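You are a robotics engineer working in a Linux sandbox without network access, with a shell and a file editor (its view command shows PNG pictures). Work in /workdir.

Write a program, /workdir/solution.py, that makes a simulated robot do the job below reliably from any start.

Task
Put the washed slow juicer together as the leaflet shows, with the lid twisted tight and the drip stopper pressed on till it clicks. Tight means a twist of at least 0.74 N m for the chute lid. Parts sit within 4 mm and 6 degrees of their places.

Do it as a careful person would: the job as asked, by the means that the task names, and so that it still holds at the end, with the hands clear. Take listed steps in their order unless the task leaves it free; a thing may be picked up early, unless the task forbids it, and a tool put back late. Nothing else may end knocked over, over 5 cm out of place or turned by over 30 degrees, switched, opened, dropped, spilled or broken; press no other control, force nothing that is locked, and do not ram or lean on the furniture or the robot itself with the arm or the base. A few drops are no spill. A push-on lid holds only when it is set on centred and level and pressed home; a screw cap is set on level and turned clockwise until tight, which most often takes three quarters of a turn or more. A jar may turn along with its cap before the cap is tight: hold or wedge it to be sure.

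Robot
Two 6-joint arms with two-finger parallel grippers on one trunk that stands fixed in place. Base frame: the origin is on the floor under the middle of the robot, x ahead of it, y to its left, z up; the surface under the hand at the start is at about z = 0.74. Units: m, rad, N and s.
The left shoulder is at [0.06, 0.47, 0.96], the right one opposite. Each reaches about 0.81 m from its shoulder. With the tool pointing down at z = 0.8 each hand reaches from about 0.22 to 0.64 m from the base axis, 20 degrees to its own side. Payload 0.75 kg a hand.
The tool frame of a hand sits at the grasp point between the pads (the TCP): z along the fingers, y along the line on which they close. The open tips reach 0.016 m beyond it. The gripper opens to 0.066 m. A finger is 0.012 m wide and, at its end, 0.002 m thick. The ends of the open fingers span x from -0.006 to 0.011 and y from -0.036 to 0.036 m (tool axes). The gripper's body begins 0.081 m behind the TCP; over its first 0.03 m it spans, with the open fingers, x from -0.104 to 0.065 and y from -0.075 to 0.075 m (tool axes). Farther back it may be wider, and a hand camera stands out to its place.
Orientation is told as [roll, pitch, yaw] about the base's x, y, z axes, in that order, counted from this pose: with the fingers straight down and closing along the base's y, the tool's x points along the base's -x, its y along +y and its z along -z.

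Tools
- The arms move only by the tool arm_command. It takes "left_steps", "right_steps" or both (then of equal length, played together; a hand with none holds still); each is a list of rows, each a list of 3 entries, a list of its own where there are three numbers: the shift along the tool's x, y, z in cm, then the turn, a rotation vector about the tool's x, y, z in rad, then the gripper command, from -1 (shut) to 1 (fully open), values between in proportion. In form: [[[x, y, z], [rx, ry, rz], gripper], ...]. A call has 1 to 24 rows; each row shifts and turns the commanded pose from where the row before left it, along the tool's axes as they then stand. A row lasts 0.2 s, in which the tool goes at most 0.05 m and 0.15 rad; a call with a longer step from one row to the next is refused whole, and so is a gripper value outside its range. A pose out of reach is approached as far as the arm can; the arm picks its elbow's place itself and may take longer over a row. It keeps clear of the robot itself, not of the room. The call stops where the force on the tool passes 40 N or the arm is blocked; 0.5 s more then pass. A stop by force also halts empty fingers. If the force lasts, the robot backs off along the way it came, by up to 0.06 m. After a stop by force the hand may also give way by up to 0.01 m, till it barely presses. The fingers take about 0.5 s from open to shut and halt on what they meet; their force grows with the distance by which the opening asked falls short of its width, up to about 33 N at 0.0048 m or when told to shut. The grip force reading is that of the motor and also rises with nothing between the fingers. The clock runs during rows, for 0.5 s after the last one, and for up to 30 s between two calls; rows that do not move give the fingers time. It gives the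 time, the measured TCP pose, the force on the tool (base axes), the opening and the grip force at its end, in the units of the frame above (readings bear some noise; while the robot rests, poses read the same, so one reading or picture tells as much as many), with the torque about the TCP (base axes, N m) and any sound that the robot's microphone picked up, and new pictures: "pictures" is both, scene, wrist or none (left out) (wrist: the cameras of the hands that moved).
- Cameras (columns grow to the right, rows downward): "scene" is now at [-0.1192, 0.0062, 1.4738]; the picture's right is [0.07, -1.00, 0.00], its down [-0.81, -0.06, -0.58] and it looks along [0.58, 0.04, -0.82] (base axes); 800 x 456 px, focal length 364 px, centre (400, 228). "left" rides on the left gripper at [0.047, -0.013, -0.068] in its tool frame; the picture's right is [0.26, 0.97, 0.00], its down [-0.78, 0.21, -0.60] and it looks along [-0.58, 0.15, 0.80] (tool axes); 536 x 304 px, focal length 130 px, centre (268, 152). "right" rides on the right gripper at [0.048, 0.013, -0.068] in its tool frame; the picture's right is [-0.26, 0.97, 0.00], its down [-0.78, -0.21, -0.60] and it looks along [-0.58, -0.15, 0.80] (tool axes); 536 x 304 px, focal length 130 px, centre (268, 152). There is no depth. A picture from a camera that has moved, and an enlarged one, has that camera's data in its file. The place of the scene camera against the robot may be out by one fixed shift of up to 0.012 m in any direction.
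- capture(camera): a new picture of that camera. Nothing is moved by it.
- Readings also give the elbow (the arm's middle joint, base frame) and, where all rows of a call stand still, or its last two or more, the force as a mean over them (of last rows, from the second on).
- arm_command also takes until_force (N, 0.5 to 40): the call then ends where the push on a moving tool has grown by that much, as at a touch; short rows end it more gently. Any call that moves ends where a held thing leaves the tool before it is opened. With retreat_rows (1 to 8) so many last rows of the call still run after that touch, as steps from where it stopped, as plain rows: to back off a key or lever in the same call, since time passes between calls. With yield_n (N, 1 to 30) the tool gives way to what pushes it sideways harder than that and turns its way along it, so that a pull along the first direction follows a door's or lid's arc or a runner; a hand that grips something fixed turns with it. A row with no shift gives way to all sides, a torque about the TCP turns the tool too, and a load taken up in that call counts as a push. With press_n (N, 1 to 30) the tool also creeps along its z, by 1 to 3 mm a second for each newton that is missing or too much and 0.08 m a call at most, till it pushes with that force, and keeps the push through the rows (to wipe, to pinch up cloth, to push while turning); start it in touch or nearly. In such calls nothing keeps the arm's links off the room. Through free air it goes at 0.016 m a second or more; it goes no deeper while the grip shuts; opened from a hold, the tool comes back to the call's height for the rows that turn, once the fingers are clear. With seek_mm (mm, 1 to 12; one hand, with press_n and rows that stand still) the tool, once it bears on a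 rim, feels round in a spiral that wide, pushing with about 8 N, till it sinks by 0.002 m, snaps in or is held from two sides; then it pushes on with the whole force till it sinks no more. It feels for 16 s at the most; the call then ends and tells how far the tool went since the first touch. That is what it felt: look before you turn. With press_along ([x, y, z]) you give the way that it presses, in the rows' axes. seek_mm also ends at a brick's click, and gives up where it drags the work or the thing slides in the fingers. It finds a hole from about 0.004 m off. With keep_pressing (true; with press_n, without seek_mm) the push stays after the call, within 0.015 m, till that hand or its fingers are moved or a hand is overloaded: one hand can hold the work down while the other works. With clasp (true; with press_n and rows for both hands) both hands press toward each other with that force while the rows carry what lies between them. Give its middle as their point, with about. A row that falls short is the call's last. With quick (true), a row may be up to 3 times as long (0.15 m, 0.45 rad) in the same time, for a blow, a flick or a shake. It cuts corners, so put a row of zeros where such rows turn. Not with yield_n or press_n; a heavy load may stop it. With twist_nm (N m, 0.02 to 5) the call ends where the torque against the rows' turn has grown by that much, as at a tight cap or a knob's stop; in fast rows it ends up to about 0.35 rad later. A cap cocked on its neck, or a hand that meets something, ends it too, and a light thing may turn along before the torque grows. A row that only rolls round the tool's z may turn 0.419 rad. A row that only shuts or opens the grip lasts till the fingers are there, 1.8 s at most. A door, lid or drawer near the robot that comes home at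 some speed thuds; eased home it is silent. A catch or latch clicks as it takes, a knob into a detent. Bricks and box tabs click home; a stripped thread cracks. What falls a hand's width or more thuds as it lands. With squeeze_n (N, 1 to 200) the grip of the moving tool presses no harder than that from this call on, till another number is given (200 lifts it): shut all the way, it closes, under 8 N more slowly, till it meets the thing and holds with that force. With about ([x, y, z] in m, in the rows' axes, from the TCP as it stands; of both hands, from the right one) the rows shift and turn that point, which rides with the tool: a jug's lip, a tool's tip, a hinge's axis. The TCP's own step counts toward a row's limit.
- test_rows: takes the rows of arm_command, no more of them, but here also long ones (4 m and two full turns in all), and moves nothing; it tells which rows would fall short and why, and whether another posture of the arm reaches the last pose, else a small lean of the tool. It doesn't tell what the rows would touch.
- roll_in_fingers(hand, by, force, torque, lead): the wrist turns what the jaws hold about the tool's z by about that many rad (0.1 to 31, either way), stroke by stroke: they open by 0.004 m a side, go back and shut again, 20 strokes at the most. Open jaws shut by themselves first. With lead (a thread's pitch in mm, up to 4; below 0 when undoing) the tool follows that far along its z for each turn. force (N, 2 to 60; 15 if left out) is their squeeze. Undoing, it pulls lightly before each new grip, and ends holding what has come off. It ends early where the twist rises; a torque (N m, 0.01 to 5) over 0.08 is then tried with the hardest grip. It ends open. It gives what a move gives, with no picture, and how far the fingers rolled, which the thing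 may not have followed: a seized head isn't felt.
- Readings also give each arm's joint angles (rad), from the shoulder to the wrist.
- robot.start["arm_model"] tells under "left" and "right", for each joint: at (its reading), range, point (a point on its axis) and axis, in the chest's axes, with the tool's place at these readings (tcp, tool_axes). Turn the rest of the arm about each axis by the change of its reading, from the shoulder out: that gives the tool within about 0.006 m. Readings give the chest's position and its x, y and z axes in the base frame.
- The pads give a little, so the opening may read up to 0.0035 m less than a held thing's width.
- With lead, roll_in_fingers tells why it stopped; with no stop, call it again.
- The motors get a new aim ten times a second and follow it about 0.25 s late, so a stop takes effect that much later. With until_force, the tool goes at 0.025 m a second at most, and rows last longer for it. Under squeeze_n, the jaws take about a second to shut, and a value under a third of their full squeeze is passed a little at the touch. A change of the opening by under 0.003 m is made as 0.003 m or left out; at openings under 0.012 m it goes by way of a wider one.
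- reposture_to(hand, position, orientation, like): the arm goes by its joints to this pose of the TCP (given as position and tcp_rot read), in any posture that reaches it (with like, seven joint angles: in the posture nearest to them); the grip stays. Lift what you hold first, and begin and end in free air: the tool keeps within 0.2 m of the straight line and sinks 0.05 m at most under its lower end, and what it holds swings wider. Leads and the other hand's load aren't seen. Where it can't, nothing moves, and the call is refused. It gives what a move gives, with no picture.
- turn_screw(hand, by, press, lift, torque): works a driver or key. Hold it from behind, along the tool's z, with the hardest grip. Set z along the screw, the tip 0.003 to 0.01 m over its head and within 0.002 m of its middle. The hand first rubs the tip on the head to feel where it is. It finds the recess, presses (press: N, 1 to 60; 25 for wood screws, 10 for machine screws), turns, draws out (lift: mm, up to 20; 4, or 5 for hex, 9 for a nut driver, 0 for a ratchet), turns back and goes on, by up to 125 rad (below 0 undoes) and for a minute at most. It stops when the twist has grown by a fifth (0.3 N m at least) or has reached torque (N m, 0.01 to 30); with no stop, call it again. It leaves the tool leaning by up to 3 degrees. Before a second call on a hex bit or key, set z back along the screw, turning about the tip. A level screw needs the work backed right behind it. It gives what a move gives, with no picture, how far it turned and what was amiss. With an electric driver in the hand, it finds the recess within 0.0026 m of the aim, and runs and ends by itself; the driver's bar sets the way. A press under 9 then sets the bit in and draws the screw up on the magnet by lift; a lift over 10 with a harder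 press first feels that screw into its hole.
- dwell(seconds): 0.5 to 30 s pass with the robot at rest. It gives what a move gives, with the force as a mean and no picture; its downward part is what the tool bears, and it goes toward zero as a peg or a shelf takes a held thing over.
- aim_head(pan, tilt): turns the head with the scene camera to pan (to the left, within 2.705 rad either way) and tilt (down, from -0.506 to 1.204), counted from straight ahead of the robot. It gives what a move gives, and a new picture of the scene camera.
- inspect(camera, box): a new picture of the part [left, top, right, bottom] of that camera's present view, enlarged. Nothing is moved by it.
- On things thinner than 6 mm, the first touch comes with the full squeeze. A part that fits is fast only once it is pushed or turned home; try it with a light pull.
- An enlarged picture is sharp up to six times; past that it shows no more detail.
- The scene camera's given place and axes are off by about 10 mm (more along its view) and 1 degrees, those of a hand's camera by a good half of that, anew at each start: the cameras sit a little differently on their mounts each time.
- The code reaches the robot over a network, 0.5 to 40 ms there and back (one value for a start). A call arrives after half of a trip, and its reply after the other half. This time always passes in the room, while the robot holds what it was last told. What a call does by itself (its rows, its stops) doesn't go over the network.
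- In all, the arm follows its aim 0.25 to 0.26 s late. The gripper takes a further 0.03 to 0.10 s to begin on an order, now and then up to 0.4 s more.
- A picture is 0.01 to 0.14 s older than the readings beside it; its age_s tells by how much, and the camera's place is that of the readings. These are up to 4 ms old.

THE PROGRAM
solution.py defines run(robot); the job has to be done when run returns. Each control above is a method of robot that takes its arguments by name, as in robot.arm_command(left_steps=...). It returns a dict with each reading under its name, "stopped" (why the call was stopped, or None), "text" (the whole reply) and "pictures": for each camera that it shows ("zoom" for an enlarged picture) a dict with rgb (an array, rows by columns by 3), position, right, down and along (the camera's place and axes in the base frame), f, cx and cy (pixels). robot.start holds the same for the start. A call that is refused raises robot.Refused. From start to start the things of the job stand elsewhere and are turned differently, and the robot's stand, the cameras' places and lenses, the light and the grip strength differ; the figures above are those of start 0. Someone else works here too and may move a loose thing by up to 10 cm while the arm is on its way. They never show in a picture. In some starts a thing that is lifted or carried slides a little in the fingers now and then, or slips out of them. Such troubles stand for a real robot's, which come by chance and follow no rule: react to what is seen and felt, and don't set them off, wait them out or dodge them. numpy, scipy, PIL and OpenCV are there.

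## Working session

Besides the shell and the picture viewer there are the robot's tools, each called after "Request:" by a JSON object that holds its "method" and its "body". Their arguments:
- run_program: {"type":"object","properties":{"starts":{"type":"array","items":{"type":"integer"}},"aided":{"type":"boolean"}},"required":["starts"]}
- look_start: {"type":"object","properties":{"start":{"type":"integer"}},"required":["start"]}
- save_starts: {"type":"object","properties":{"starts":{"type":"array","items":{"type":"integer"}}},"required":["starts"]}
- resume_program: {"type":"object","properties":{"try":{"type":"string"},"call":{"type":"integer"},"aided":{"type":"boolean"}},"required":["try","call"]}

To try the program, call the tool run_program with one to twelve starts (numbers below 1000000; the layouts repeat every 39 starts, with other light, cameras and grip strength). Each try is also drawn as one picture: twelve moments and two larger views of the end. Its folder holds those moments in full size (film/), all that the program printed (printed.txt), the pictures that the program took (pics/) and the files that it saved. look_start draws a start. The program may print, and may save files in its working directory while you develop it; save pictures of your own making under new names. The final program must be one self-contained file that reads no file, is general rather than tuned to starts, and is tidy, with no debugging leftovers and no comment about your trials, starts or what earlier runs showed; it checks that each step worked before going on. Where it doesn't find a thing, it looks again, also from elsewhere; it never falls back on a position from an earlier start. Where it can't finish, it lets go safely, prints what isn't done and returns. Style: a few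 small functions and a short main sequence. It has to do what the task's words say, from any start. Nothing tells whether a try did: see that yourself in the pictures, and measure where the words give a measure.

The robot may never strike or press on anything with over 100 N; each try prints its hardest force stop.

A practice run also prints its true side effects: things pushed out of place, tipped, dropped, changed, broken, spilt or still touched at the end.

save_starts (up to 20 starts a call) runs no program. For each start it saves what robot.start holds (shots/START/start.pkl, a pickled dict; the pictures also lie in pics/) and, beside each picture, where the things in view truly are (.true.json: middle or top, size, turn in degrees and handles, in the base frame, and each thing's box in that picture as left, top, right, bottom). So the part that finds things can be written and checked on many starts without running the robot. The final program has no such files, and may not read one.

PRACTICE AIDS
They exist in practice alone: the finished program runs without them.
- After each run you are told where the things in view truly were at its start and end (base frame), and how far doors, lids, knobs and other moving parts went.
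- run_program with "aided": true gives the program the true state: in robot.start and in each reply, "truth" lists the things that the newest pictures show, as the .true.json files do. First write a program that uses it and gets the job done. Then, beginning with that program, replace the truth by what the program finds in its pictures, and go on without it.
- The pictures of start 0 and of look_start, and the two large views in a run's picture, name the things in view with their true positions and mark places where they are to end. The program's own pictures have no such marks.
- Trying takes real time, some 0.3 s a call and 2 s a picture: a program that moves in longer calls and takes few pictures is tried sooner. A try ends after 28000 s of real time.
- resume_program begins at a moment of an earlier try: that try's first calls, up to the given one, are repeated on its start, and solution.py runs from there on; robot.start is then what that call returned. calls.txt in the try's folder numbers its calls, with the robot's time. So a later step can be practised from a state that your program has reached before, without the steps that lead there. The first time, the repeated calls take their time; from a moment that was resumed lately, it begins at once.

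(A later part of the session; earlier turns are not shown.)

```bash
cd /workdir; cat src/k_main.py; cat src/h_eyes.py
```

```text
# ---------------------------------------------------------------- the job

LOOKOUTS = [(0.27, 0.3), (0.27, 0.08), (0.5, 0.2), (0.27, 0.5)]  # from where a hand sees what the head does not
FASTEN = {"stopper": press_stopper, "lid": twist_lid}


def survey(scene):
    """Find the parts, and learn how the cameras and the arms truly sit."""
    for arm in scene.arms:
        arm.follow([arm.joints(scene.parking(arm))])
    scene.lenses["scene"] = scene.robot.aim_head(pan=0, tilt=0.9)["pictures"]["scene"]
    scene.head.local = camera_pose(scene.lenses["scene"])
    scene.find_all()
    scene.calibrate_head()
    for arm in scene.arms:
        parked = scene.view_fingers(arm)
        scene.travel(arm, pose((0.36, 0.3 * arm.side, 0.96)) @ spin(Z, -0.5 * arm.side) @ spin(Y, -0.35) @ DOWN)
        scene.calibrate_mount(arm, [parked, scene.view_fingers(arm)])
        scene.look(arm)
        scene.park(arm)


def recover(scene, view, name):
    """Find a part that is missing: on its seat, or where the table has changed, or anywhere."""
    if (part := scene.lost.get(name)) and name in scene.last_seen:
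        near = name in PLACES and PLACES[name].on in scene.parts and misfit(part, scene.seat(name))[0] < 80
        there = near and find_on_seat(scene, part, scene.seat(name))
        news = view.since(scene.last_seen[name], scene.blockers())
        if not (there and is_seated(scene, part)) and (finds := trace(news, name)):
            found = scene.choose(finds)
            if not (there and explains(news, part) > 0.7 * explains(news, found)) and scene.confirm(found):
                return True
        if there:
            return scene.confirm(part, closely=False)
    return (found := scene.find(view, name)) and scene.confirm(found)


def take_stock(scene, name):
    """Look the table over, find what has moved or fallen, and make sure of this part and of the base."""
    view = scene.overview()
    for part in [part for part in scene.parts.values() if not part.parent and part.p[2] < TABLE + 0.01]:
        if not (part.name == "base" and scene.track(view, part)) and has_gone(view, part):
            scene.lose(part)
    for missing in [other for other in SHAPES if other not in scene.parts]:
        recover(scene, view, missing)
    scene.last_seen.update(dict.fromkeys(scene.parts.keys() - scene.rivals.keys(), view))
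    locate(scene, "base")
    part = locate(scene, name)
    if name in TWO_ENDED and name in scene.strayed:
        scene.tell_ends(part)
    return part


def locate(scene, name):
    if name not in scene.parts:
        look_around(scene, name)
    return scene.parts[name]


def look_around(scene, name):
    """Search for a part with the hand cameras."""
    for (x, y), arm in itertools.product(LOOKOUTS, scene.arms):
        scene.travel(arm, pose((x, y * arm.side, 0.98)) @ spin(Y, -1.8 * (x - 0.27)) @ DOWN)
        scene.look(arm)
        area = (np.array([x + 0.03, y * arm.side]) + [[-0.15], [0.15]]).clip(*WORKTOP)
        view = scene.view(arm, np.array(box(*area.T, [TABLE])), 2)
        finds = [scene.find(view, name, area, down) for down in (False, True)]
        scene.park(arm)
        if any(scene.confirm(found, closely=scene.in_sight(found)) for found in finds if found):
            return
    if not ((found := scene.find(scene.overview(), name, down=True)) and scene.confirm(found)):
        raise Trouble(f"the {name} is not to be found")


def clear_hands(scene):
    """Put down what is held, let go, and take both arms out of the way."""
    for arm in scene.arms:
        if arm.held:
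            arm.set_opening(0)
            put_aside(scene, arm) if arm.width > 0.8 * MM else scene.lose(arm.held)
        if arm.hold:
            let_go(arm)
        scene.park(arm)


def fit_part(scene, name):
    """Do one step of the leaflet. Each round begins with a look, so the last one checks the result."""
    troubles, fastened = collections.Counter(), name not in FASTEN
    for _ in range(14):
        try:
            clear_hands(scene)
            part = take_stock(scene, name)
            if hangs(scene, part):
                tamp_seal(scene)
            elif not is_seated(scene, part):
                move(scene, *plan_part(scene, part))
            elif not fastened:
                FASTEN[name](scene)
                fastened = True
            else:
                return part.attach(scene.parts[PLACES[name].on])
        except (Trouble, scene.robot.Refused) as trouble:
            troubles[str(trouble)] += 1
            if troubles[str(trouble)] == 4:
                break
    raise Trouble("; ".join(troubles) or f"the {name} does not stay in its place")


def run(robot):
    scene, steps = Scene(robot), list(PLACES)
    try:
        survey(scene)
        while steps:
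            fit_part(scene, steps[0])
            steps.pop(0)
        print("The juicer is put together.")
    except (Trouble, robot.Refused) as trouble:
        print(f"Stopped: {trouble}. Not done: {', '.join(steps)}.")
        with contextlib.suppress(Trouble, robot.Refused):
            clear_hands(scene)
# ---------------------------------------------------------------- the scene

def release(part):
    part.attach(None)
    part.shape = SHAPES[part.name]


def fit_hand(arm, sights, free):
    """Fit a hand along with the free frames. What was learnt of its arm is doubted anew if that fits clearly better.
    Returns the shares of edges found, the doubt that was allowed and the covariance left."""
    before, fits = poses_of([arm.hand, *free]), []
    for doubt, margin in ((arm.doubt, 0.1), (arm.doubt + UNKNOWN, 0)):
        restore(before)
        shares, met, left = fit(sights, {arm.hand: arm.hand_doubt(doubt), **free})
        fits.append((met + margin, poses_of(before), shares, doubt, left))
        if met > 0.8:
            break
    _, poses, *result = max(fits, key=lambda entry: entry[0])
    restore(poses)
    return result


class Scene:
    """The robot, its cameras, and what is known about the parts."""

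    def __init__(self, robot):
        self.robot = robot
        self.arms = [Arm(robot, "left", 1), Arm(robot, "right", -1)]
        self.trunk = Frame(shape=TRUNK)
        self.brink = Frame(pose((0.014, 0, 0)), shape=TRUNK[:1])  # as far as the trunk may hide the table from the head
        self.head = Frame()
        self.lenses = dict(robot.start["pictures"])
        self.parts = {}
        self.lost = {}  # parts that have gone from where they were last seen
        self.last_seen = {}  # for each part, the last overview in which its place was sure
        self.strayed = set()  # parts that have been lost at some time
        self.rivals = {}  # the other poses that a part may have, until a hand's camera has seen it

    def bodies(self):
        return [self.trunk, *self.parts.values(), *(body for arm in self.arms for body in arm.bodies)]

    def blockers(self, arm=None):
        """What may hide things from an arm's camera, or from the head's."""
        return [body for body in self.bodies() if body not in arm.bodies[:3]] if arm else [*self.bodies(), self.brink]

    def rooms(self, part):
        """What is in each arm's way when it handles this part."""
        others = [self.trunk, *(other for other in self.parts.values() if other is not part)]
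        return [Room(arm, others, max(part.p[0], self.parts["base"].p[0] + 0.03) + 0.11) for arm in self.arms]

    def seat(self, name):
        under = self.parts[PLACES[name].on].T
        return pose(apply(under, np.array(PLACES[name].seat) * MM)) @ spin(Z, yaw_of(under))

    def view(self, arm, points=None, most=6):
        """A picture of the head camera, or of an arm's, enlarged to take in these points."""
        name, camera = (arm.name, arm.camera) if arm else ("scene", self.head)
        lens = self.lenses[name]
        size = np.array(lens["rgb"].shape[1::-1])
        low, high, columns = np.zeros(2), size, (0, None)
        if points is not None:
            x = apply(inv(camera.T), points)
            uv = (lens["f"] * x[:, :2] / np.maximum(x[:, 2:], 0.01) + size / 2).clip(0, size)
            half = size / 2 * np.clip((np.ptp(uv, axis=0) / size).max() * 1.1 + 0.04, 1 / most, 1)
            middle = ((uv.min(0) + uv.max(0)) / 2).clip(half, size - half)
            low, high = middle - half, middle + half
            if not arm:
                left, right = (np.sort(uv[:, 0])[[0, -1]] - low[0]) * size[0] / (2 * half[0])
                columns = max(int(left) - 90, 0), int(right) + 90
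        reply = self.robot.inspect(camera=name, box=[*low.tolist(), *high.tolist()])
        return View(reply["pictures"]["zoom"], camera, self.blockers(arm), columns)

    def overview(self):
        """The whole table, in two enlarged pictures of the head camera side by side."""
        height, width = self.lenses["scene"]["rgb"].shape[:2]
        areas = [[u, height / 4, u + width / 2, 3 * height / 4] for u in (0, width / 2)]
        halves = [self.robot.inspect(camera="scene", box=area)["pictures"]["zoom"] for area in areas]
        return View(dict(halves[0], rgb=np.hstack([half["rgb"] for half in halves])), self.head, self.blockers())

    def near(self, view, point, radius):
        return [part for part in self.parts.values()
                if np.linalg.norm((part.p - point)[:2]) < radius and view.inside(view.project(bounds(part))).any()]

    def look(self, arm, part=None, doubts=(), seat=None):
        """Fit the hand's pose, and a part's, to new pictures; the part is allowed each doubt in turn until it is seen,
        and the hand more each time. Returns the share of each body's edges that was found, or nothing."""
        points = [apply(arm.hand.T, np.array(box((0,), (-1, 1), (0, 1))) * [0, arm.width / 2, 0.016])]
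        if part:
            points += [apply(T, hull_of(part.name).corners) for T in (part.T, seat) if T is not None]
        points = np.concatenate(points)
        wrist, head = self.view(arm, points if part else None, 3), self.view(None, points)
        sights = [(wrist, self.near(wrist, arm.hand.p, 0.2 if part else 0.45)),
                  (head, self.near(head, arm.hand.p, 0.15) * bool(part) + arm.fingers)]
        pivot = inv(part.local)[:3, 3] if part and part is arm.held else (0, 0, 0)
        for free in [{part: loosely(part, *doubt, pivot)} for doubt in doubts] or [{}]:
            before = poses_of([arm.hand, *free])
            shares, doubt, left = fit_hand(arm, sights, free)
            seen = any(shows(shares, body) for body in ([part] if part else list(shares)))
            if seen and not (part and has_gone(wrist, part, 0.25)):
                arm.learn(doubt, left[:6, :6])
                return shares
            restore(before)
            arm.doubt = arm.doubt + np.diag(np.r_[2 * WANDER, np.zeros(9)] ** 2)
        return None

    def see(self, part, doubt):
        """Fit a part, with the drum if that sits on it, to a close picture of the head. Says whether it is seen."""
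        free = {part: loosely(part, *doubt)}
        if (drum := self.parts.get("drum")) and drum.parent is part:
            free[drum] = loosely(drum, (0.7, 0.7, 0.4), (0.7, 0.7, 2))
        before, view = poses_of(free), self.view(None, np.concatenate([bounds(body) for body in free]))
        if not (seen := shows(fit([(view, list(free))], free)[0], part)):
            restore(before)
        return seen

    def track(self, view, base):
        """Fit the base anew with all that sits on it, as it may have been pushed. Says whether it is seen."""
        before, riders = base.local, [part for part in self.parts.values() if base in part.chain()]
        for mm in (12, 50, 50):
            for share in (1, 0.2):
                fit([(view, riders)], {base: loosely(base, (share * mm, share * mm, 0), (0, 0, 10))})
            if not has_gone(view, base) and self.see(base, STANDING):
                return True
            base.local = before
        return False

    def orient(self, part):
        """Give a keyed part the heading at which most of its edges are met in a close picture."""
        turned = [Frame(T, shape=part.shape, name=part.name) for T in part.T @ spin(Z, np.arange(0, 360, 4) * DEG)]
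        view = self.view(None, np.concatenate([bounds(guess) for guess in turned]))
        scores = [np.sum(agreement(*view.meets(guess, step=9, alone=True), 6) - 0.3) for guess in turned]
        part.local = turned[np.argmax(scores)].local

    def tell_ends(self, part):
        """Take a part to be the other way up, if that fits a close picture clearly better."""
        view, middle, guess = self.view(None, bounds(part)), pose(hull_of(part.name).middle[2] * UP), part.local
        fits = []
        for angle, margin in ((0, 0.06), (np.pi, 0)):
            part.local = guess @ middle @ spin(X, angle) @ inv(middle)
            fits.append((fit([(view, [part])], {part: loosely(part, *SEATED)})[1] + margin, part.local))
        part.local = guess if fits[0][0] > fits[1][0] else fits[1][1]

    def lose(self, part):
        release(part)
        self.strayed.add(part.name)
        self.lost[part.name] = self.parts.pop(part.name)

    def choose(self, finds):
        """Of several guesses at a part, the one that a close picture bears out best. It may also lean on something."""
        view = self.view(None, np.concatenate([bounds(found) for found in finds]))
        tries = [(found, STANDING) for found in finds if stands(found)] + [(copy.copy(found), ASKEW) for found in finds]
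        for found, doubt in tries:
            fit([(view, [found])], {found: loosely(found, *doubt)})
        tries.sort(key=lambda entry: -explains(view, entry[0]) * (1 if entry[1] is STANDING else 0.85))
        self.rivals[found.name] = [rival.local for rival, _ in tries[1:5]]
        return tries[0][0]

    def confirm(self, found, closely=True):
        """Take note of where a part was found, if a close picture bears it out."""
        if closely and found.name in KEYED and stands(found):
            self.orient(found)
        if closely and not self.see(found, STANDING if stands(found) else FALLEN):
            return False
        self.parts[found.name] = self.lost.pop(found.name, found)
        self.parts[found.name].local = found.local
        return True

    def find(self, view, name, area=WORKTOP, down=False):
        """Search a view for a part that stands on the table, or has fallen down there. Returns a guess, or nothing."""
        others = [part for part in self.parts.values() if not part.parent]
        view.blockers = [body for body in view.blockers if body.name not in SHAPES] + others
        score, found = search(view, name, area, down, others)
        return found if score > (0.6 if down else 0.45) else None

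    def is_at(self, part, T, doubt, arm=None):
        """Take a part to be at a pose, and say whether it is seen there: by the head, or with an arm's camera too."""
        part.local = T
        return self.look(arm, part, [doubt]) if arm else self.see(part, doubt)

    def in_sight(self, part):
        """Whether most of a part would show to the head camera."""
        view = self.view(None, bounds(part))
        return len(view.outline(part)[0]) > 0.6 * len(view.outline(part, alone=True)[0])

    def find_all(self):
        """The first search. The surest finds are taken first, so that no part is mistaken for another."""
        view = self.overview()
        finds = {name: search(view, name, WORKTOP) for name in SHAPES}
        for name, (score, part) in sorted(finds.items(), key=lambda entry: -entry[1][0]):
            if score < 0.7 or clashes(part, self.parts.values()):
                score, part = search(view, name, WORKTOP, others=self.parts.values())
            if score > 0.45:
                self.parts[name], self.last_seen[name] = part, view
                view.blockers.append(part)

    def calibrate_head(self):
        """The parts stand upright on the table: that tells how the head camera truly sits."""
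        views = {part: self.view(None, bounds(part)) for part in self.parts.values()}
        for part, view in views.items():
            fit([(view, [part])], {part: loosely(part, (3, 3, 0), (0, 0, 3))})
        free = {part: loosely(part, (40, 40, 0), (0, 0, 3)) for part in views}
        sights = [(view, [part]) for part, view in views.items()]
        for _ in range(3):
            shares = fit(sights, {self.head: spread(8, 1), **free}, search=False)[0]
        for name, part in list(self.parts.items()):
            if name in KEYED:
                self.orient(part)
            if not (self.see(part, STANDING) if name in KEYED else shows(shares, part)):
                del self.parts[name]

    def view_fingers(self, arm):
        return self.view(arm, apply(arm.hand.T, fingertips(OPEN)), 2)

    def calibrate_mount(self, arm, views):
        """The fingers tell how the camera truly sits on the hand."""
        given, fits = arm.camera.local, []
        for along in np.arange(-32, 33, 8) * MM:
            arm.camera.local = given @ pose(along * UP)
            shares = fit([(view, arm.fingers) for view in views], {arm.camera: spread(6, 0.5)})[0]
            fits.append((sum(shares.values()) - 5 * abs(along), arm.camera.local))
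        arm.camera.local = max(fits, key=lambda entry: entry[0])[1]

    def travel(self, arm, target):
        others = [body for body in self.bodies() if body not in (*arm.bodies, arm.held)]
        room = Room(arm, others, max(0.56, target[0, 3], arm.hand.p[0], (arm.held or arm.hand).p[0]) + 0.12)
        arm.follow(plan_way(room, arm.joints(target)))

    def parking(self, arm):
        return pose((0.27, 0.56 * arm.side, 1.1)) @ spin(Z, 0.4 * arm.side) @ DOWN

    def park(self, arm):
        if arm.miss(self.parking(arm)) > 0.05:
            self.travel(arm, self.parking(arm))
```

```bash
cd /workdir; cat src/i_work.py; cat src/j_force.py; cat src/d_parts.py
```

```text
# ---------------------------------------------------------------- moving one part

GENTLE = 6  # N, the squeeze for rubber
FEELERS = np.array([(0, 0, 0), (-1.5, 0, 0), (1.5, 0, 0), (0, 1.5, 0), (0, -1.5, 0)]) * MM


def misfit(part, seat):
    """How far a part is from a seat: sideways and upward in mm, and turned in degrees."""
    off = inv(seat) @ part.T
    turned = np.linalg.norm(untwist(off)[3:]) if part.name == "drum" else lean_of(off)
    return np.array([np.linalg.norm(off[:2, 3]) / MM, off[2, 3] / MM, turned / DEG])


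def is_seated(scene, part):
    return (np.abs(misfit(part, scene.seat(part.name))) < [4.5, 4, 5]).all()


def look_in_hand(scene, arm, doubt=HELD, seat=None):
    """Look at the held part, twice if need be: it may slide just as the pictures are taken."""
    for _ in range(2):
        if shares := scene.look(arm, arm.held, (doubt, SLID), seat):
            return shares
    raise Trouble(f"the {arm.held.name} is not seen in the fingers")


def sight(scene, arm, part):
    """Look at a part that the hand is near. Returns how far the two were off from what was thought."""
    before, rivals = inv(part.T) @ arm.hand.T, scene.rivals.pop(part.name, ())
    if scene.look(arm, part, [((5, 5, 0.3), (0, 0, 2))] if stands(part) else [SEATED, CAUGHT, ASKEW]):
        return arm.miss(part.T @ before)
    last = part.local
    if not any(scene.is_at(part, T, FALLEN, arm) for T in rivals):
        part.local = last
        scene.lose(part)
    raise Trouble(f"the {part.name} is not where it was")


def reach_for(scene, plan, part, goal, standoff=STANDOFF):
    """Bring the fingers to a tool pose at a part, looking on the way. Returns that pose as it was last seen."""
    arm, arm.hold, goal = plan.arm, plan.hold, inv(part.T) @ goal
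    scene.travel(arm, backed_off(part.T @ goal, plan.hold, standoff))
    surprise = sight(scene, arm, part)
    if sight(scene, arm, part) > 4 * MM:
        raise Trouble(f"the {part.name} does not keep still")
    for by in (0.03, 0.015):
        if surprise > 2.5 * MM:
            arm.glide(backed_off(part.T @ goal, plan.hold, by))
            surprise = sight(scene, arm, part)
    goal = part.T @ goal
    arm.glide(backed_off(goal, plan.hold, 0.8 * arm.miss(goal)), goal)
    arm.trim(goal, (1 if plan.hold.grip.soft else 1.5) * MM, touching=True)
    return goal


def grasp(arm, part):
    grip = arm.hold.grip
    arm.set_opening(0, squeeze_n=GENTLE if grip.soft else 200)
    if not max(grip.width - 9, 0.8) * MM < arm.width < (grip.width + 3) * MM:
        raise Trouble(f"the fingers missed the {part.name}")


def pick_up(scene, part, plan):
    arm = plan.arm
    arm.opening = wide(plan.hold.grip)
    reach_for(scene, plan, part, plan.take)
    grasp(arm, part)
    part.attach(arm.hand)
    arm.held = part
    if part.name == "seal":
        part.shape = [Squashed(piece, part.local[Y, :3]) for piece in part.shape]
    arm.glide(halted(arm.hand.T, 40))
    look_in_hand(scene, arm, ((2,) * 3, (4,) * 3))


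def aim(plan, seat, *halt):
    """The tool pose that holds the part, as it now sits in the fingers, at a halt over a seat."""
    part = plan.arm.held
    heading = 0 if part.name == "drum" else yaw_of(inv(seat) @ plan.put @ part.local)
    put = seat @ spin(Z, heading) @ inv(part.local)
    if lean_of(inv(plan.put) @ put) > 25 * DEG:
        raise Trouble(f"the {part.name} has turned in the fingers")
    return halted(put, *halt)


def line_up(scene, plan, seat, height, back, within):
    """Look and correct at a halt, until the held part is over its seat."""
    arm, base = plan.arm, scene.parts["base"]
    for _ in range(5):
        juicer = [share for body, share in look_in_hand(scene, arm, seat=seat).items() if base in body.chain()]
        if max(juicer, default=1) < 0.3 and np.linalg.norm((seat[:3, 3] - base.p)[:2]) < 0.12:
            raise Trouble("the juicer is not where it was")
        target = aim(plan, seat, height, back)
        off = apply(target, arm.held.local[:3, 3]) - arm.held.p
        if np.linalg.norm(off * [1, 1, 0.3]) < within * MM:
            return
        if arm.miss(target) > 4 * MM:
            arm.glide(target)
        arm.trim(target, 0.7 * within * MM, touching=True)


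def lower(scene, plan, seat, place):
    """Bring the held part down onto its seat, or as near as the fingers get. If it catches, try a little aside."""
    arm = plan.arm
    halts = [(max(height, plan.drop), back, within) for height, back, within in place.halts]
    scene.travel(arm, aim(plan, seat, *halts[0]))
    line_up(scene, plan, seat, *halts[0])
    for halt in halts[1:]:
        arm.glide(aim(plan, seat, *halt), pace=0.3)
        line_up(scene, plan, seat, *halt)
    if halts[-1][0] == plan.drop:
        return
    for tries, aside in enumerate(FEELERS):
        guess = shifted(seat, aside)
        if tries:
            arm.glide(aim(plan, guess, *halts[-1]), pace=0.3)
            line_up(scene, plan, guess, *halts[-1])
        for height in np.linspace(halts[-1][0], plan.drop, 3)[1:]:
            arm.glide(aim(plan, guess, height), pace=0.2, touching=True)
            arm.trim(aim(plan, guess, height), 1.3 * MM, touching=True)
        scene.look(arm, arm.held, [((1,) * 3, (2,) * 3), SLID])
        if (misfit(arm.held, seat) - (0, plan.drop, 0) < place.leeway).all():
            return
    arm.glide(aim(plan, seat, *halts[0]), pace=0.3)
    raise Trouble(f"the {arm.held.name} does not go down onto its seat")


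def let_go(arm, by=0.055):
    """Open the fingers and draw them back."""
    if arm.held:
        release(arm.held)
    arm.set_opening(min(OPEN, max(loose(arm.hold.grip), arm.width + 4 * MM)))
    hold, arm.held, arm.hold = arm.hold, None, None
    arm.glide(backed_off(arm.hand.T, hold, by))


def find_on_seat(scene, part, seat, arm=None):
    """Look for a part on its seat or caught above it: with the head camera, and with an arm's if one is there."""
    last = part.local
    if scene.is_at(part, seat, SEATED, arm):
        return True
    view = scene.view(arm, np.r_[bounds(part), bounds(part) + 0.05 * UP], 3 if arm else 6)
    if any(scene.is_at(part, T, CAUGHT, arm) for T in perches(view, part, seat)):
        return True
    part.local = last
    return False


def set_down(scene, plan, seat, place):
    """Put the held part on a seat, and see where it has come to rest."""
    part = plan.arm.held
    lower(scene, plan, seat, place)
    if not plan.drop:
        plan.arm.relax()
    let_go(plan.arm)
    if not find_on_seat(scene, part, seat, plan.arm):
        scene.lose(part)


def free_spots(scene, part):
    """A few places on the table, handy for both arms, with room for a part."""
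    taken = cKDTree(np.concatenate([apply(other.T, hull_of(other.name).surface(0.01))[:, :2]
                                    for other in scene.parts.values() if other is not part]))
    spots = grid((0.26, -0.5), (0.56, 0.5), 0.03)
    spare = taken.query(spots[:, :2])[0] - hull_of(part.name).size
    costs = np.linalg.norm(np.abs(spots) - (0.36, 0.15, 0), axis=1) - 4 * np.minimum(spare, 0.05)
    costs[spare < 0.012] = np.inf
    for _ in range(5):
        if np.isfinite(costs.min()):
            spot = spots[costs.argmin()]
            costs[np.linalg.norm(spots - spot, axis=1) < 0.12] = np.inf
            yield pose(spot + TABLE * UP) @ spin(Z, yaw_of(scene.parts["base"].T))


def laid(name, spot, arm):
    """The pose of a part that lies on its side at a spot, its top towards an arm."""
    towards = unit((arm.shoulder - spot[:3, 3]) * [1, 1, 0])
    rest = min(fallen(name), key=lambda T: lean_of(T) - 0.1 * towards @ T[:3, 2])
    return shifted(rest, spot[:3, 3] - rest[:3, :3] @ hull_of(name).middle * [1, 1, 0])


def make_room(scene, part):
    """A move that takes a neighbour on the table out of this part's way."""
    def distance(point):
        return np.linalg.norm(point - part.p)

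    for other in sorted(scene.parts.values(), key=lambda other: distance(other.p)):
        if other is not part and other.name in PLACES and stands(other) and distance(other.p) < 0.16:
            for spot in (spot for spot in free_spots(scene, other) if distance(spot[:3, 3]) > 0.18):
                if plan := plan_move(scene.rooms(other), other.name, other.T, spot, ON_TABLE):
                    return other, plan, spot, ON_TABLE
    raise Trouble(f"no grasp takes the {part.name} to its place")


def plan_part(scene, part):
    """The next move for a part: to its seat; failing that, to a spot from where it can be taken better."""
    plan_for = functools.partial(plan_move, scene.rooms(part), part.name)
    seat, place = scene.seat(part.name), PLACES[part.name]
    if plan := plan_for(part.T, seat, place):
        return part, plan, seat, place
    spots = list(free_spots(scene, part))
    for spot in spots:
        if (plan := plan_for(part.T, spot, ON_TABLE)) and plan_for(spot, seat, place):
            return part, plan, spot, ON_TABLE
    for spot, arm in itertools.product(spots if lean_of(part.T) > 20 * DEG else (), scene.arms):
        lying = laid(part.name, spot, arm)
        if (plan := plan_for(part.T, lying, ON_TABLE)) and plan_for(lying, spot, ON_TABLE):
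            return part, plan, lying, ON_TABLE
    return make_room(scene, part)


def move(scene, part, plan, seat, place):
    pick_up(scene, part, plan)
    set_down(scene, plan, seat, place)


def put_aside(scene, arm):
    """Set the held part down on a free spot of the table, as upright as the hand can."""
    part = arm.held
    scene.look(arm, part, [HELD, SLID])
    hold, room = arm.hold._replace(pose=inv(part.local)), scene.rooms(part)[scene.arms.index(arm)]
    arm.glide(arm.links(raised(arm, arm.q, 0.06))[2])
    for lean, spot in itertools.product(np.arange(0, 1.7, 0.4), free_spots(scene, part)):
        puts = np.concatenate([spot @ rest @ ROUND @ hold.pose for rest in leaning(part.name, [lean])])
        put = cheapest(puts, np.maximum(arm.strain(puts), arm.strain(backed_off(puts, hold))),
                       lambda T: putting(room, hold, T, ON_TABLE))[1]
        if put is not None:
            scene.travel(arm, halted(put, 30))
            scene.look(arm, part, [HELD, SLID])
            arm.glide(halted(put, -1), pace=0.2, touching=True)
            arm.relax()
            let_go(arm)
            return scene.lose(part) if lean else None
    raise Trouble(f"there is no room to put the {part.name} down")
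# ---------------------------------------------------------------- pressing and twisting

# A stroke on the lid runs through so many poses of the sweep, up to a limit in N m. It counts as tight if it meets that
# limit, or if the fingers slip round against enough torque. Long strokes turn the lid home; a firmer one makes sure.
SWEEP = np.arange(24, -25, -6) * DEG
STROKES = [dict(length=9, limit=0.82, enough=1.1), dict(length=4, limit=1.1, enough=0.6)]


def press_stopper(scene):
    """Push straight down on the stopper, harder and harder, until it clicks. The drum gives a little under it."""
    stopper = scene.parts["stopper"]
    plan = plan_touch(scene.rooms(stopper), FINGERTIPS, apply(stopper.T, 16 * MM * UP))
    arm = plan.arm
    arm.opening = 0
    over = reach_for(scene, plan, stopper, halted(plan.take[0], 6), 0.04)
    arm.glide(halted(over, -6), pace=0.2, touching=True)
    arm.heard = ""
    for newtons in (12, 17, 22, 28, 34):
        arm.bear_down(arm.joints(halted(over, -10)), newtons)
        if clicked := "snap" in arm.heard or "click" in arm.heard:
            break
    arm.bear_down(arm.joints(halted(over, -6)), 0)
    arm.glide(over, backed_off(over, arm.hold, 0.045), pace=0.3)
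    arm.hold = None
    if not scene.look(arm, stopper, [SEATED]):
        scene.lose(stopper)
    if not clicked:
        raise Trouble("the stopper has not clicked")


def hangs(scene, part):
    """Whether a part is the seal, caught on the tip of the shaft."""
    aside, height, _ = misfit(part, scene.seat(part.name))
    return part.name == "seal" and aside < 12 and 4 < height < 45


def tamp_seal(scene):
    """The fingers do not reach a seal that hangs on the shaft. The auger nudges it down, and goes back to the table."""
    part, plan, seat, place = plan_part(scene, locate(scene, "auger"))
    if place is ON_TABLE:
        return move(scene, part, plan, seat, place)
    pick_up(scene, part, plan)
    scene.lose(scene.parts["seal"])
    lower(scene, plan._replace(drop=max(plan.drop, 11)), seat, place)
    plan.arm.glide(aim(plan, seat, *place.halts[0]), pace=0.3)
    put_aside(scene, plan.arm)


def turn_lid(arm, lid, sweep, length, limit, enough):
    """One clockwise stroke. The fingertips bear on the lid, as the pads alone would slip. Says whether it is tight."""
    q = arm.joints(sweep[0])
    arm.opening = 56 * MM
    arm.bear_down(q, 7)
    grasp(arm, lid)
    arm.bear_down(q, 22)
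    preload = arm.torque / 2  # the rest of the reading is friction
    try:
        arm.glide(*sweep[1:length], pace=0.45, touching=True, push=22, twist_nm=limit - preload)
    except Stopped:
        if "torque" not in arm.reply["stopped"]:
            raise
    tight = bool(arm.reply["stopped"]) or arm.torque > enough
    arm.relax()
    arm.set_opening(OPEN)
    return tight


def twist_lid(scene):
    """Turn the lid, stroke by stroke, until two strokes in a row find it tight."""
    lid = scene.parts["lid"]
    plan = plan_touch(scene.rooms(lid), CHUTE_FOOT, lid.p, SWEEP)
    arm, sweep, tight = plan.arm, shifted(plan.take, -lid.p), 0
    arm.opening = OPEN
    reach_for(scene, plan, lid, halted(plan.take[0], 4), 0.08)
    for _ in range(14):
        tight = tight + 1 if turn_lid(arm, lid, shifted(sweep, lid.p), **STROKES[tight]) else 0
        if tight == 2:
            return let_go(arm, 0.08)
        over = halted(shifted(sweep, lid.p), 4)
        arm.glide(*over[np.abs(arm.joints(over) - arm.q).sum(1).argmin()::-1], pace=0.8)
        if not scene.look(arm, lid, [SEATED]) or not is_seated(scene, lid):
            raise Trouble("the lid does not sit level")
        arm.trim(halted(shifted(sweep[0], lid.p), 4), 1.2 * MM)
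    raise Trouble("the lid does not get tight")
# ---------------------------------------------------------------- the juicer and the robot, in mm

JUICE, PULP = np.array([-70, -87.2]), np.array([70, -87.2])  # seats of the cups on the base
PEG = spoke(-129, (95, 0, 0))[:2]  # takes the stopper, on the drum's juice spout

SHAPES = {
    "base": [
        Lathe([(72, 12, 0), (72.2, 50, 0), (63.6, 121.5), (63.1, 127.3), (56.9, 127.3), (54.7, 120.3),
               (6.5, 120.3), (6.5, 155, 0), (4.1, 158), (0, 158)]),
        Block(mirrored([(x, y, z) for z in (2.5, 9.7) for x, y in
                        ((93, -123), (104, -119), (107.3, -107), (107.3, -49.6), (70.5, 54.5), (40, 77))]), 2.5),
        Block(mirrored([(x, y, z) for y in (64.2, 77.3) for x, z in ((6.8, 30), (6.8, 172), (2.9, 182))])),
        *(Lathe([(34, 12.2), (34, 18.2), (31.4, 18.2), (32.5, 12.2)], at) for at in (JUICE, PULP))],
    "drum": [
        Lathe([(8.4, 0, 0), (54.1, 0), (60.1, 78.3), (56.7, 78.3), (50.6, 4.2), (8.4, 4.2)], clear=True),
        Block(spoke(-129, box((56, 109), (-8.7, 8.7), (10.2, 18.5))), 2.5),
        Block(spoke(-51, box((56, 109), (-12.3, 12.3), (10.2, 20))), 2.5),
        Lathe([(5.6, 21), (5.6, 31, 0), (4.7, 32.7), (0, 32.7)], PEG),
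        Block(box((-12, 12), (58, 76), (12, 58)), shown=False, clear=True)],
    "pot": [Lathe([(0, 0), (29, 0), (29, 83.6), (26, 83.6), (26, 4, 0), (0, 4)])],
    "beaker": [Lathe([(0, 0), (29, 0), (29, 84.5), (26, 84.5), (26, 3.8), (0, 3.8)], clear=True)],
    "sieve": [Lathe([(0, 0), (21, 0), (23.4, 3, 0), (23.4, 14, 0), (28.9, 14), (28.9, 26), (25.9, 26), (25.9, 17),
                     (20.9, 17), (20.8, 3.7), (0, 3.7)])],
    "seal": [Lathe([(7.7, 2), (9.7, 0, 0), (15, 0), (15, 8.9, 0), (14, 10, 0), (7.7, 10), (7.7, 2, 0)])],
    "stopper": [Lathe([(0, 0), (5.6, 0), (11, 0), (10.85, 16.1, 0), (9.8, 17.7, 0), (9, 18, 0), (0, 18)])],
    "cage": [Lathe([(50, 54), (54, 54), (54, 66), (50, 66), (50, 54, 0)]),
             Lathe([(45.3, 0), (49, 0), (49, 6), (45.3, 6), (45.3, 0, 0)]),
             Lathe([(47.2, 6, 0), (52, 54, 0)], clear=True, shown=False)],
    "basket": [Lathe([(19.8, 0), (43, 0), (44.2, 9.3), (47.9, 55.6), (48.8, 67.4), (45.4, 67.4), (44.6, 55.6),
                      (41, 9.3), (40.3, 3.5), (19.8, 3.5), (19.8, 0, 0)])],
    "auger": [Lathe([(0, 52), (29.7, 52), (8.9, 52), (8.9, 73.8), (6.9, 76), (0, 76)]),
              Lathe([(0, 0), (30, 0), (36, 10), (28, 49), (0, 49)], clear=True, shown=False)],
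    "lid": [Lathe([(22.2, 12, 0), (61.5, 12, 0), (61.5, 0, 0), (64.8, 0), (64.8, 14.8), (25.4, 16), (25.5, 75),
                   (22.2, 75), (22.2, 12, 0)])],
    "hopper": [Lathe([(17.1, 0), (20, 0, 0), (21, 14, 0), (28, 14, 0), (52, 34), (52, 46), (48.8, 46), (48.8, 35.5),
                      (28, 16, 0), (17.1, 15), (17.1, 0, 0)])],
    "pusher": [Lathe([(0, 0), (14.8, 0), (14.8, 50, 0), (24, 50), (24, 54), (12.9, 54), (14.9, 87.8), (12, 92),
                      (0, 92)])],
}

COLOURS = {  # in the order of the search, large parts first
    "base": (200, 180, 152), "lid": (55, 50, 47), "basket": (82, 70, 53), "hopper": (210, 192, 163),
    "drum": (100, 93, 87), "cage": (123, 108, 98), "pot": (56, 42, 33), "auger": (103, 73, 54), "pusher": (63, 57, 54),
    "sieve": (175, 110, 66), "beaker": (162, 138, 115), "seal": (190, 80, 58), "stopper": (98, 148, 82)}

FINGER_TIP = [(x, y, 16) for x in (-1, 8.9) for y in (0, 1.7)] + [(x, y, -30) for x in (-17.5, 18) for y in (4.5, 22)]
FINGER_ROOT = [(x, y, z) for x, z, ys in ((-17, -29, (5, 21)), (17.5, -29, (5, 21)), (32, -45, (7, 29)),
                                          (33, -56, (7, 32)), (27, -82, (7, 34)), (-27, -82, (7, 34)),
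                                          (-28, -60, (7, 32))) for y in ys]


def fingertips(opening):
    return np.array(box((0, 0.009), (-opening / 2, opening / 2), (0.016,)))


def finger_shape(side):
    return [Block(np.array(FINGER_TIP) * [1, side, 1]), Block(np.array(FINGER_ROOT) * [1, side, 1], shown=False)]


def hand_shape(side):
    """Rail, wrist and the housing on the back of the hand, then the small camera."""
    return [Block(box(*spans), shown=False) for spans in (
        ((-32, 32), (-75, 75), (-110, -81)), ((-27, 27), (-27, 27), (-220, -110)),
        ((-110, -27), (-23, 23), (-145, -95)), ((38, 65), (-27 * side, -2 * side), (-88, -64)))]


LINK_SHAPES = ([Block(box((-35, 35), (-35, 35), (0, 10)) + box((-35, 100), (-45, 45), (260, 340)), shown=False)],
               [Block(box((-40, 40), (-40, 40), (-30, 320)), shown=False)])
SHOULDER = [(115, 830), (115, 860), (80, 870), (80, 1010), (0, 1010)]
TRUNK = [Block(box((-100, 170), (-600, 600), (740, 830)), shown=False),
         *(Lathe(SHOULDER, (60, y), shown=False) for y in (470, -470))]
```

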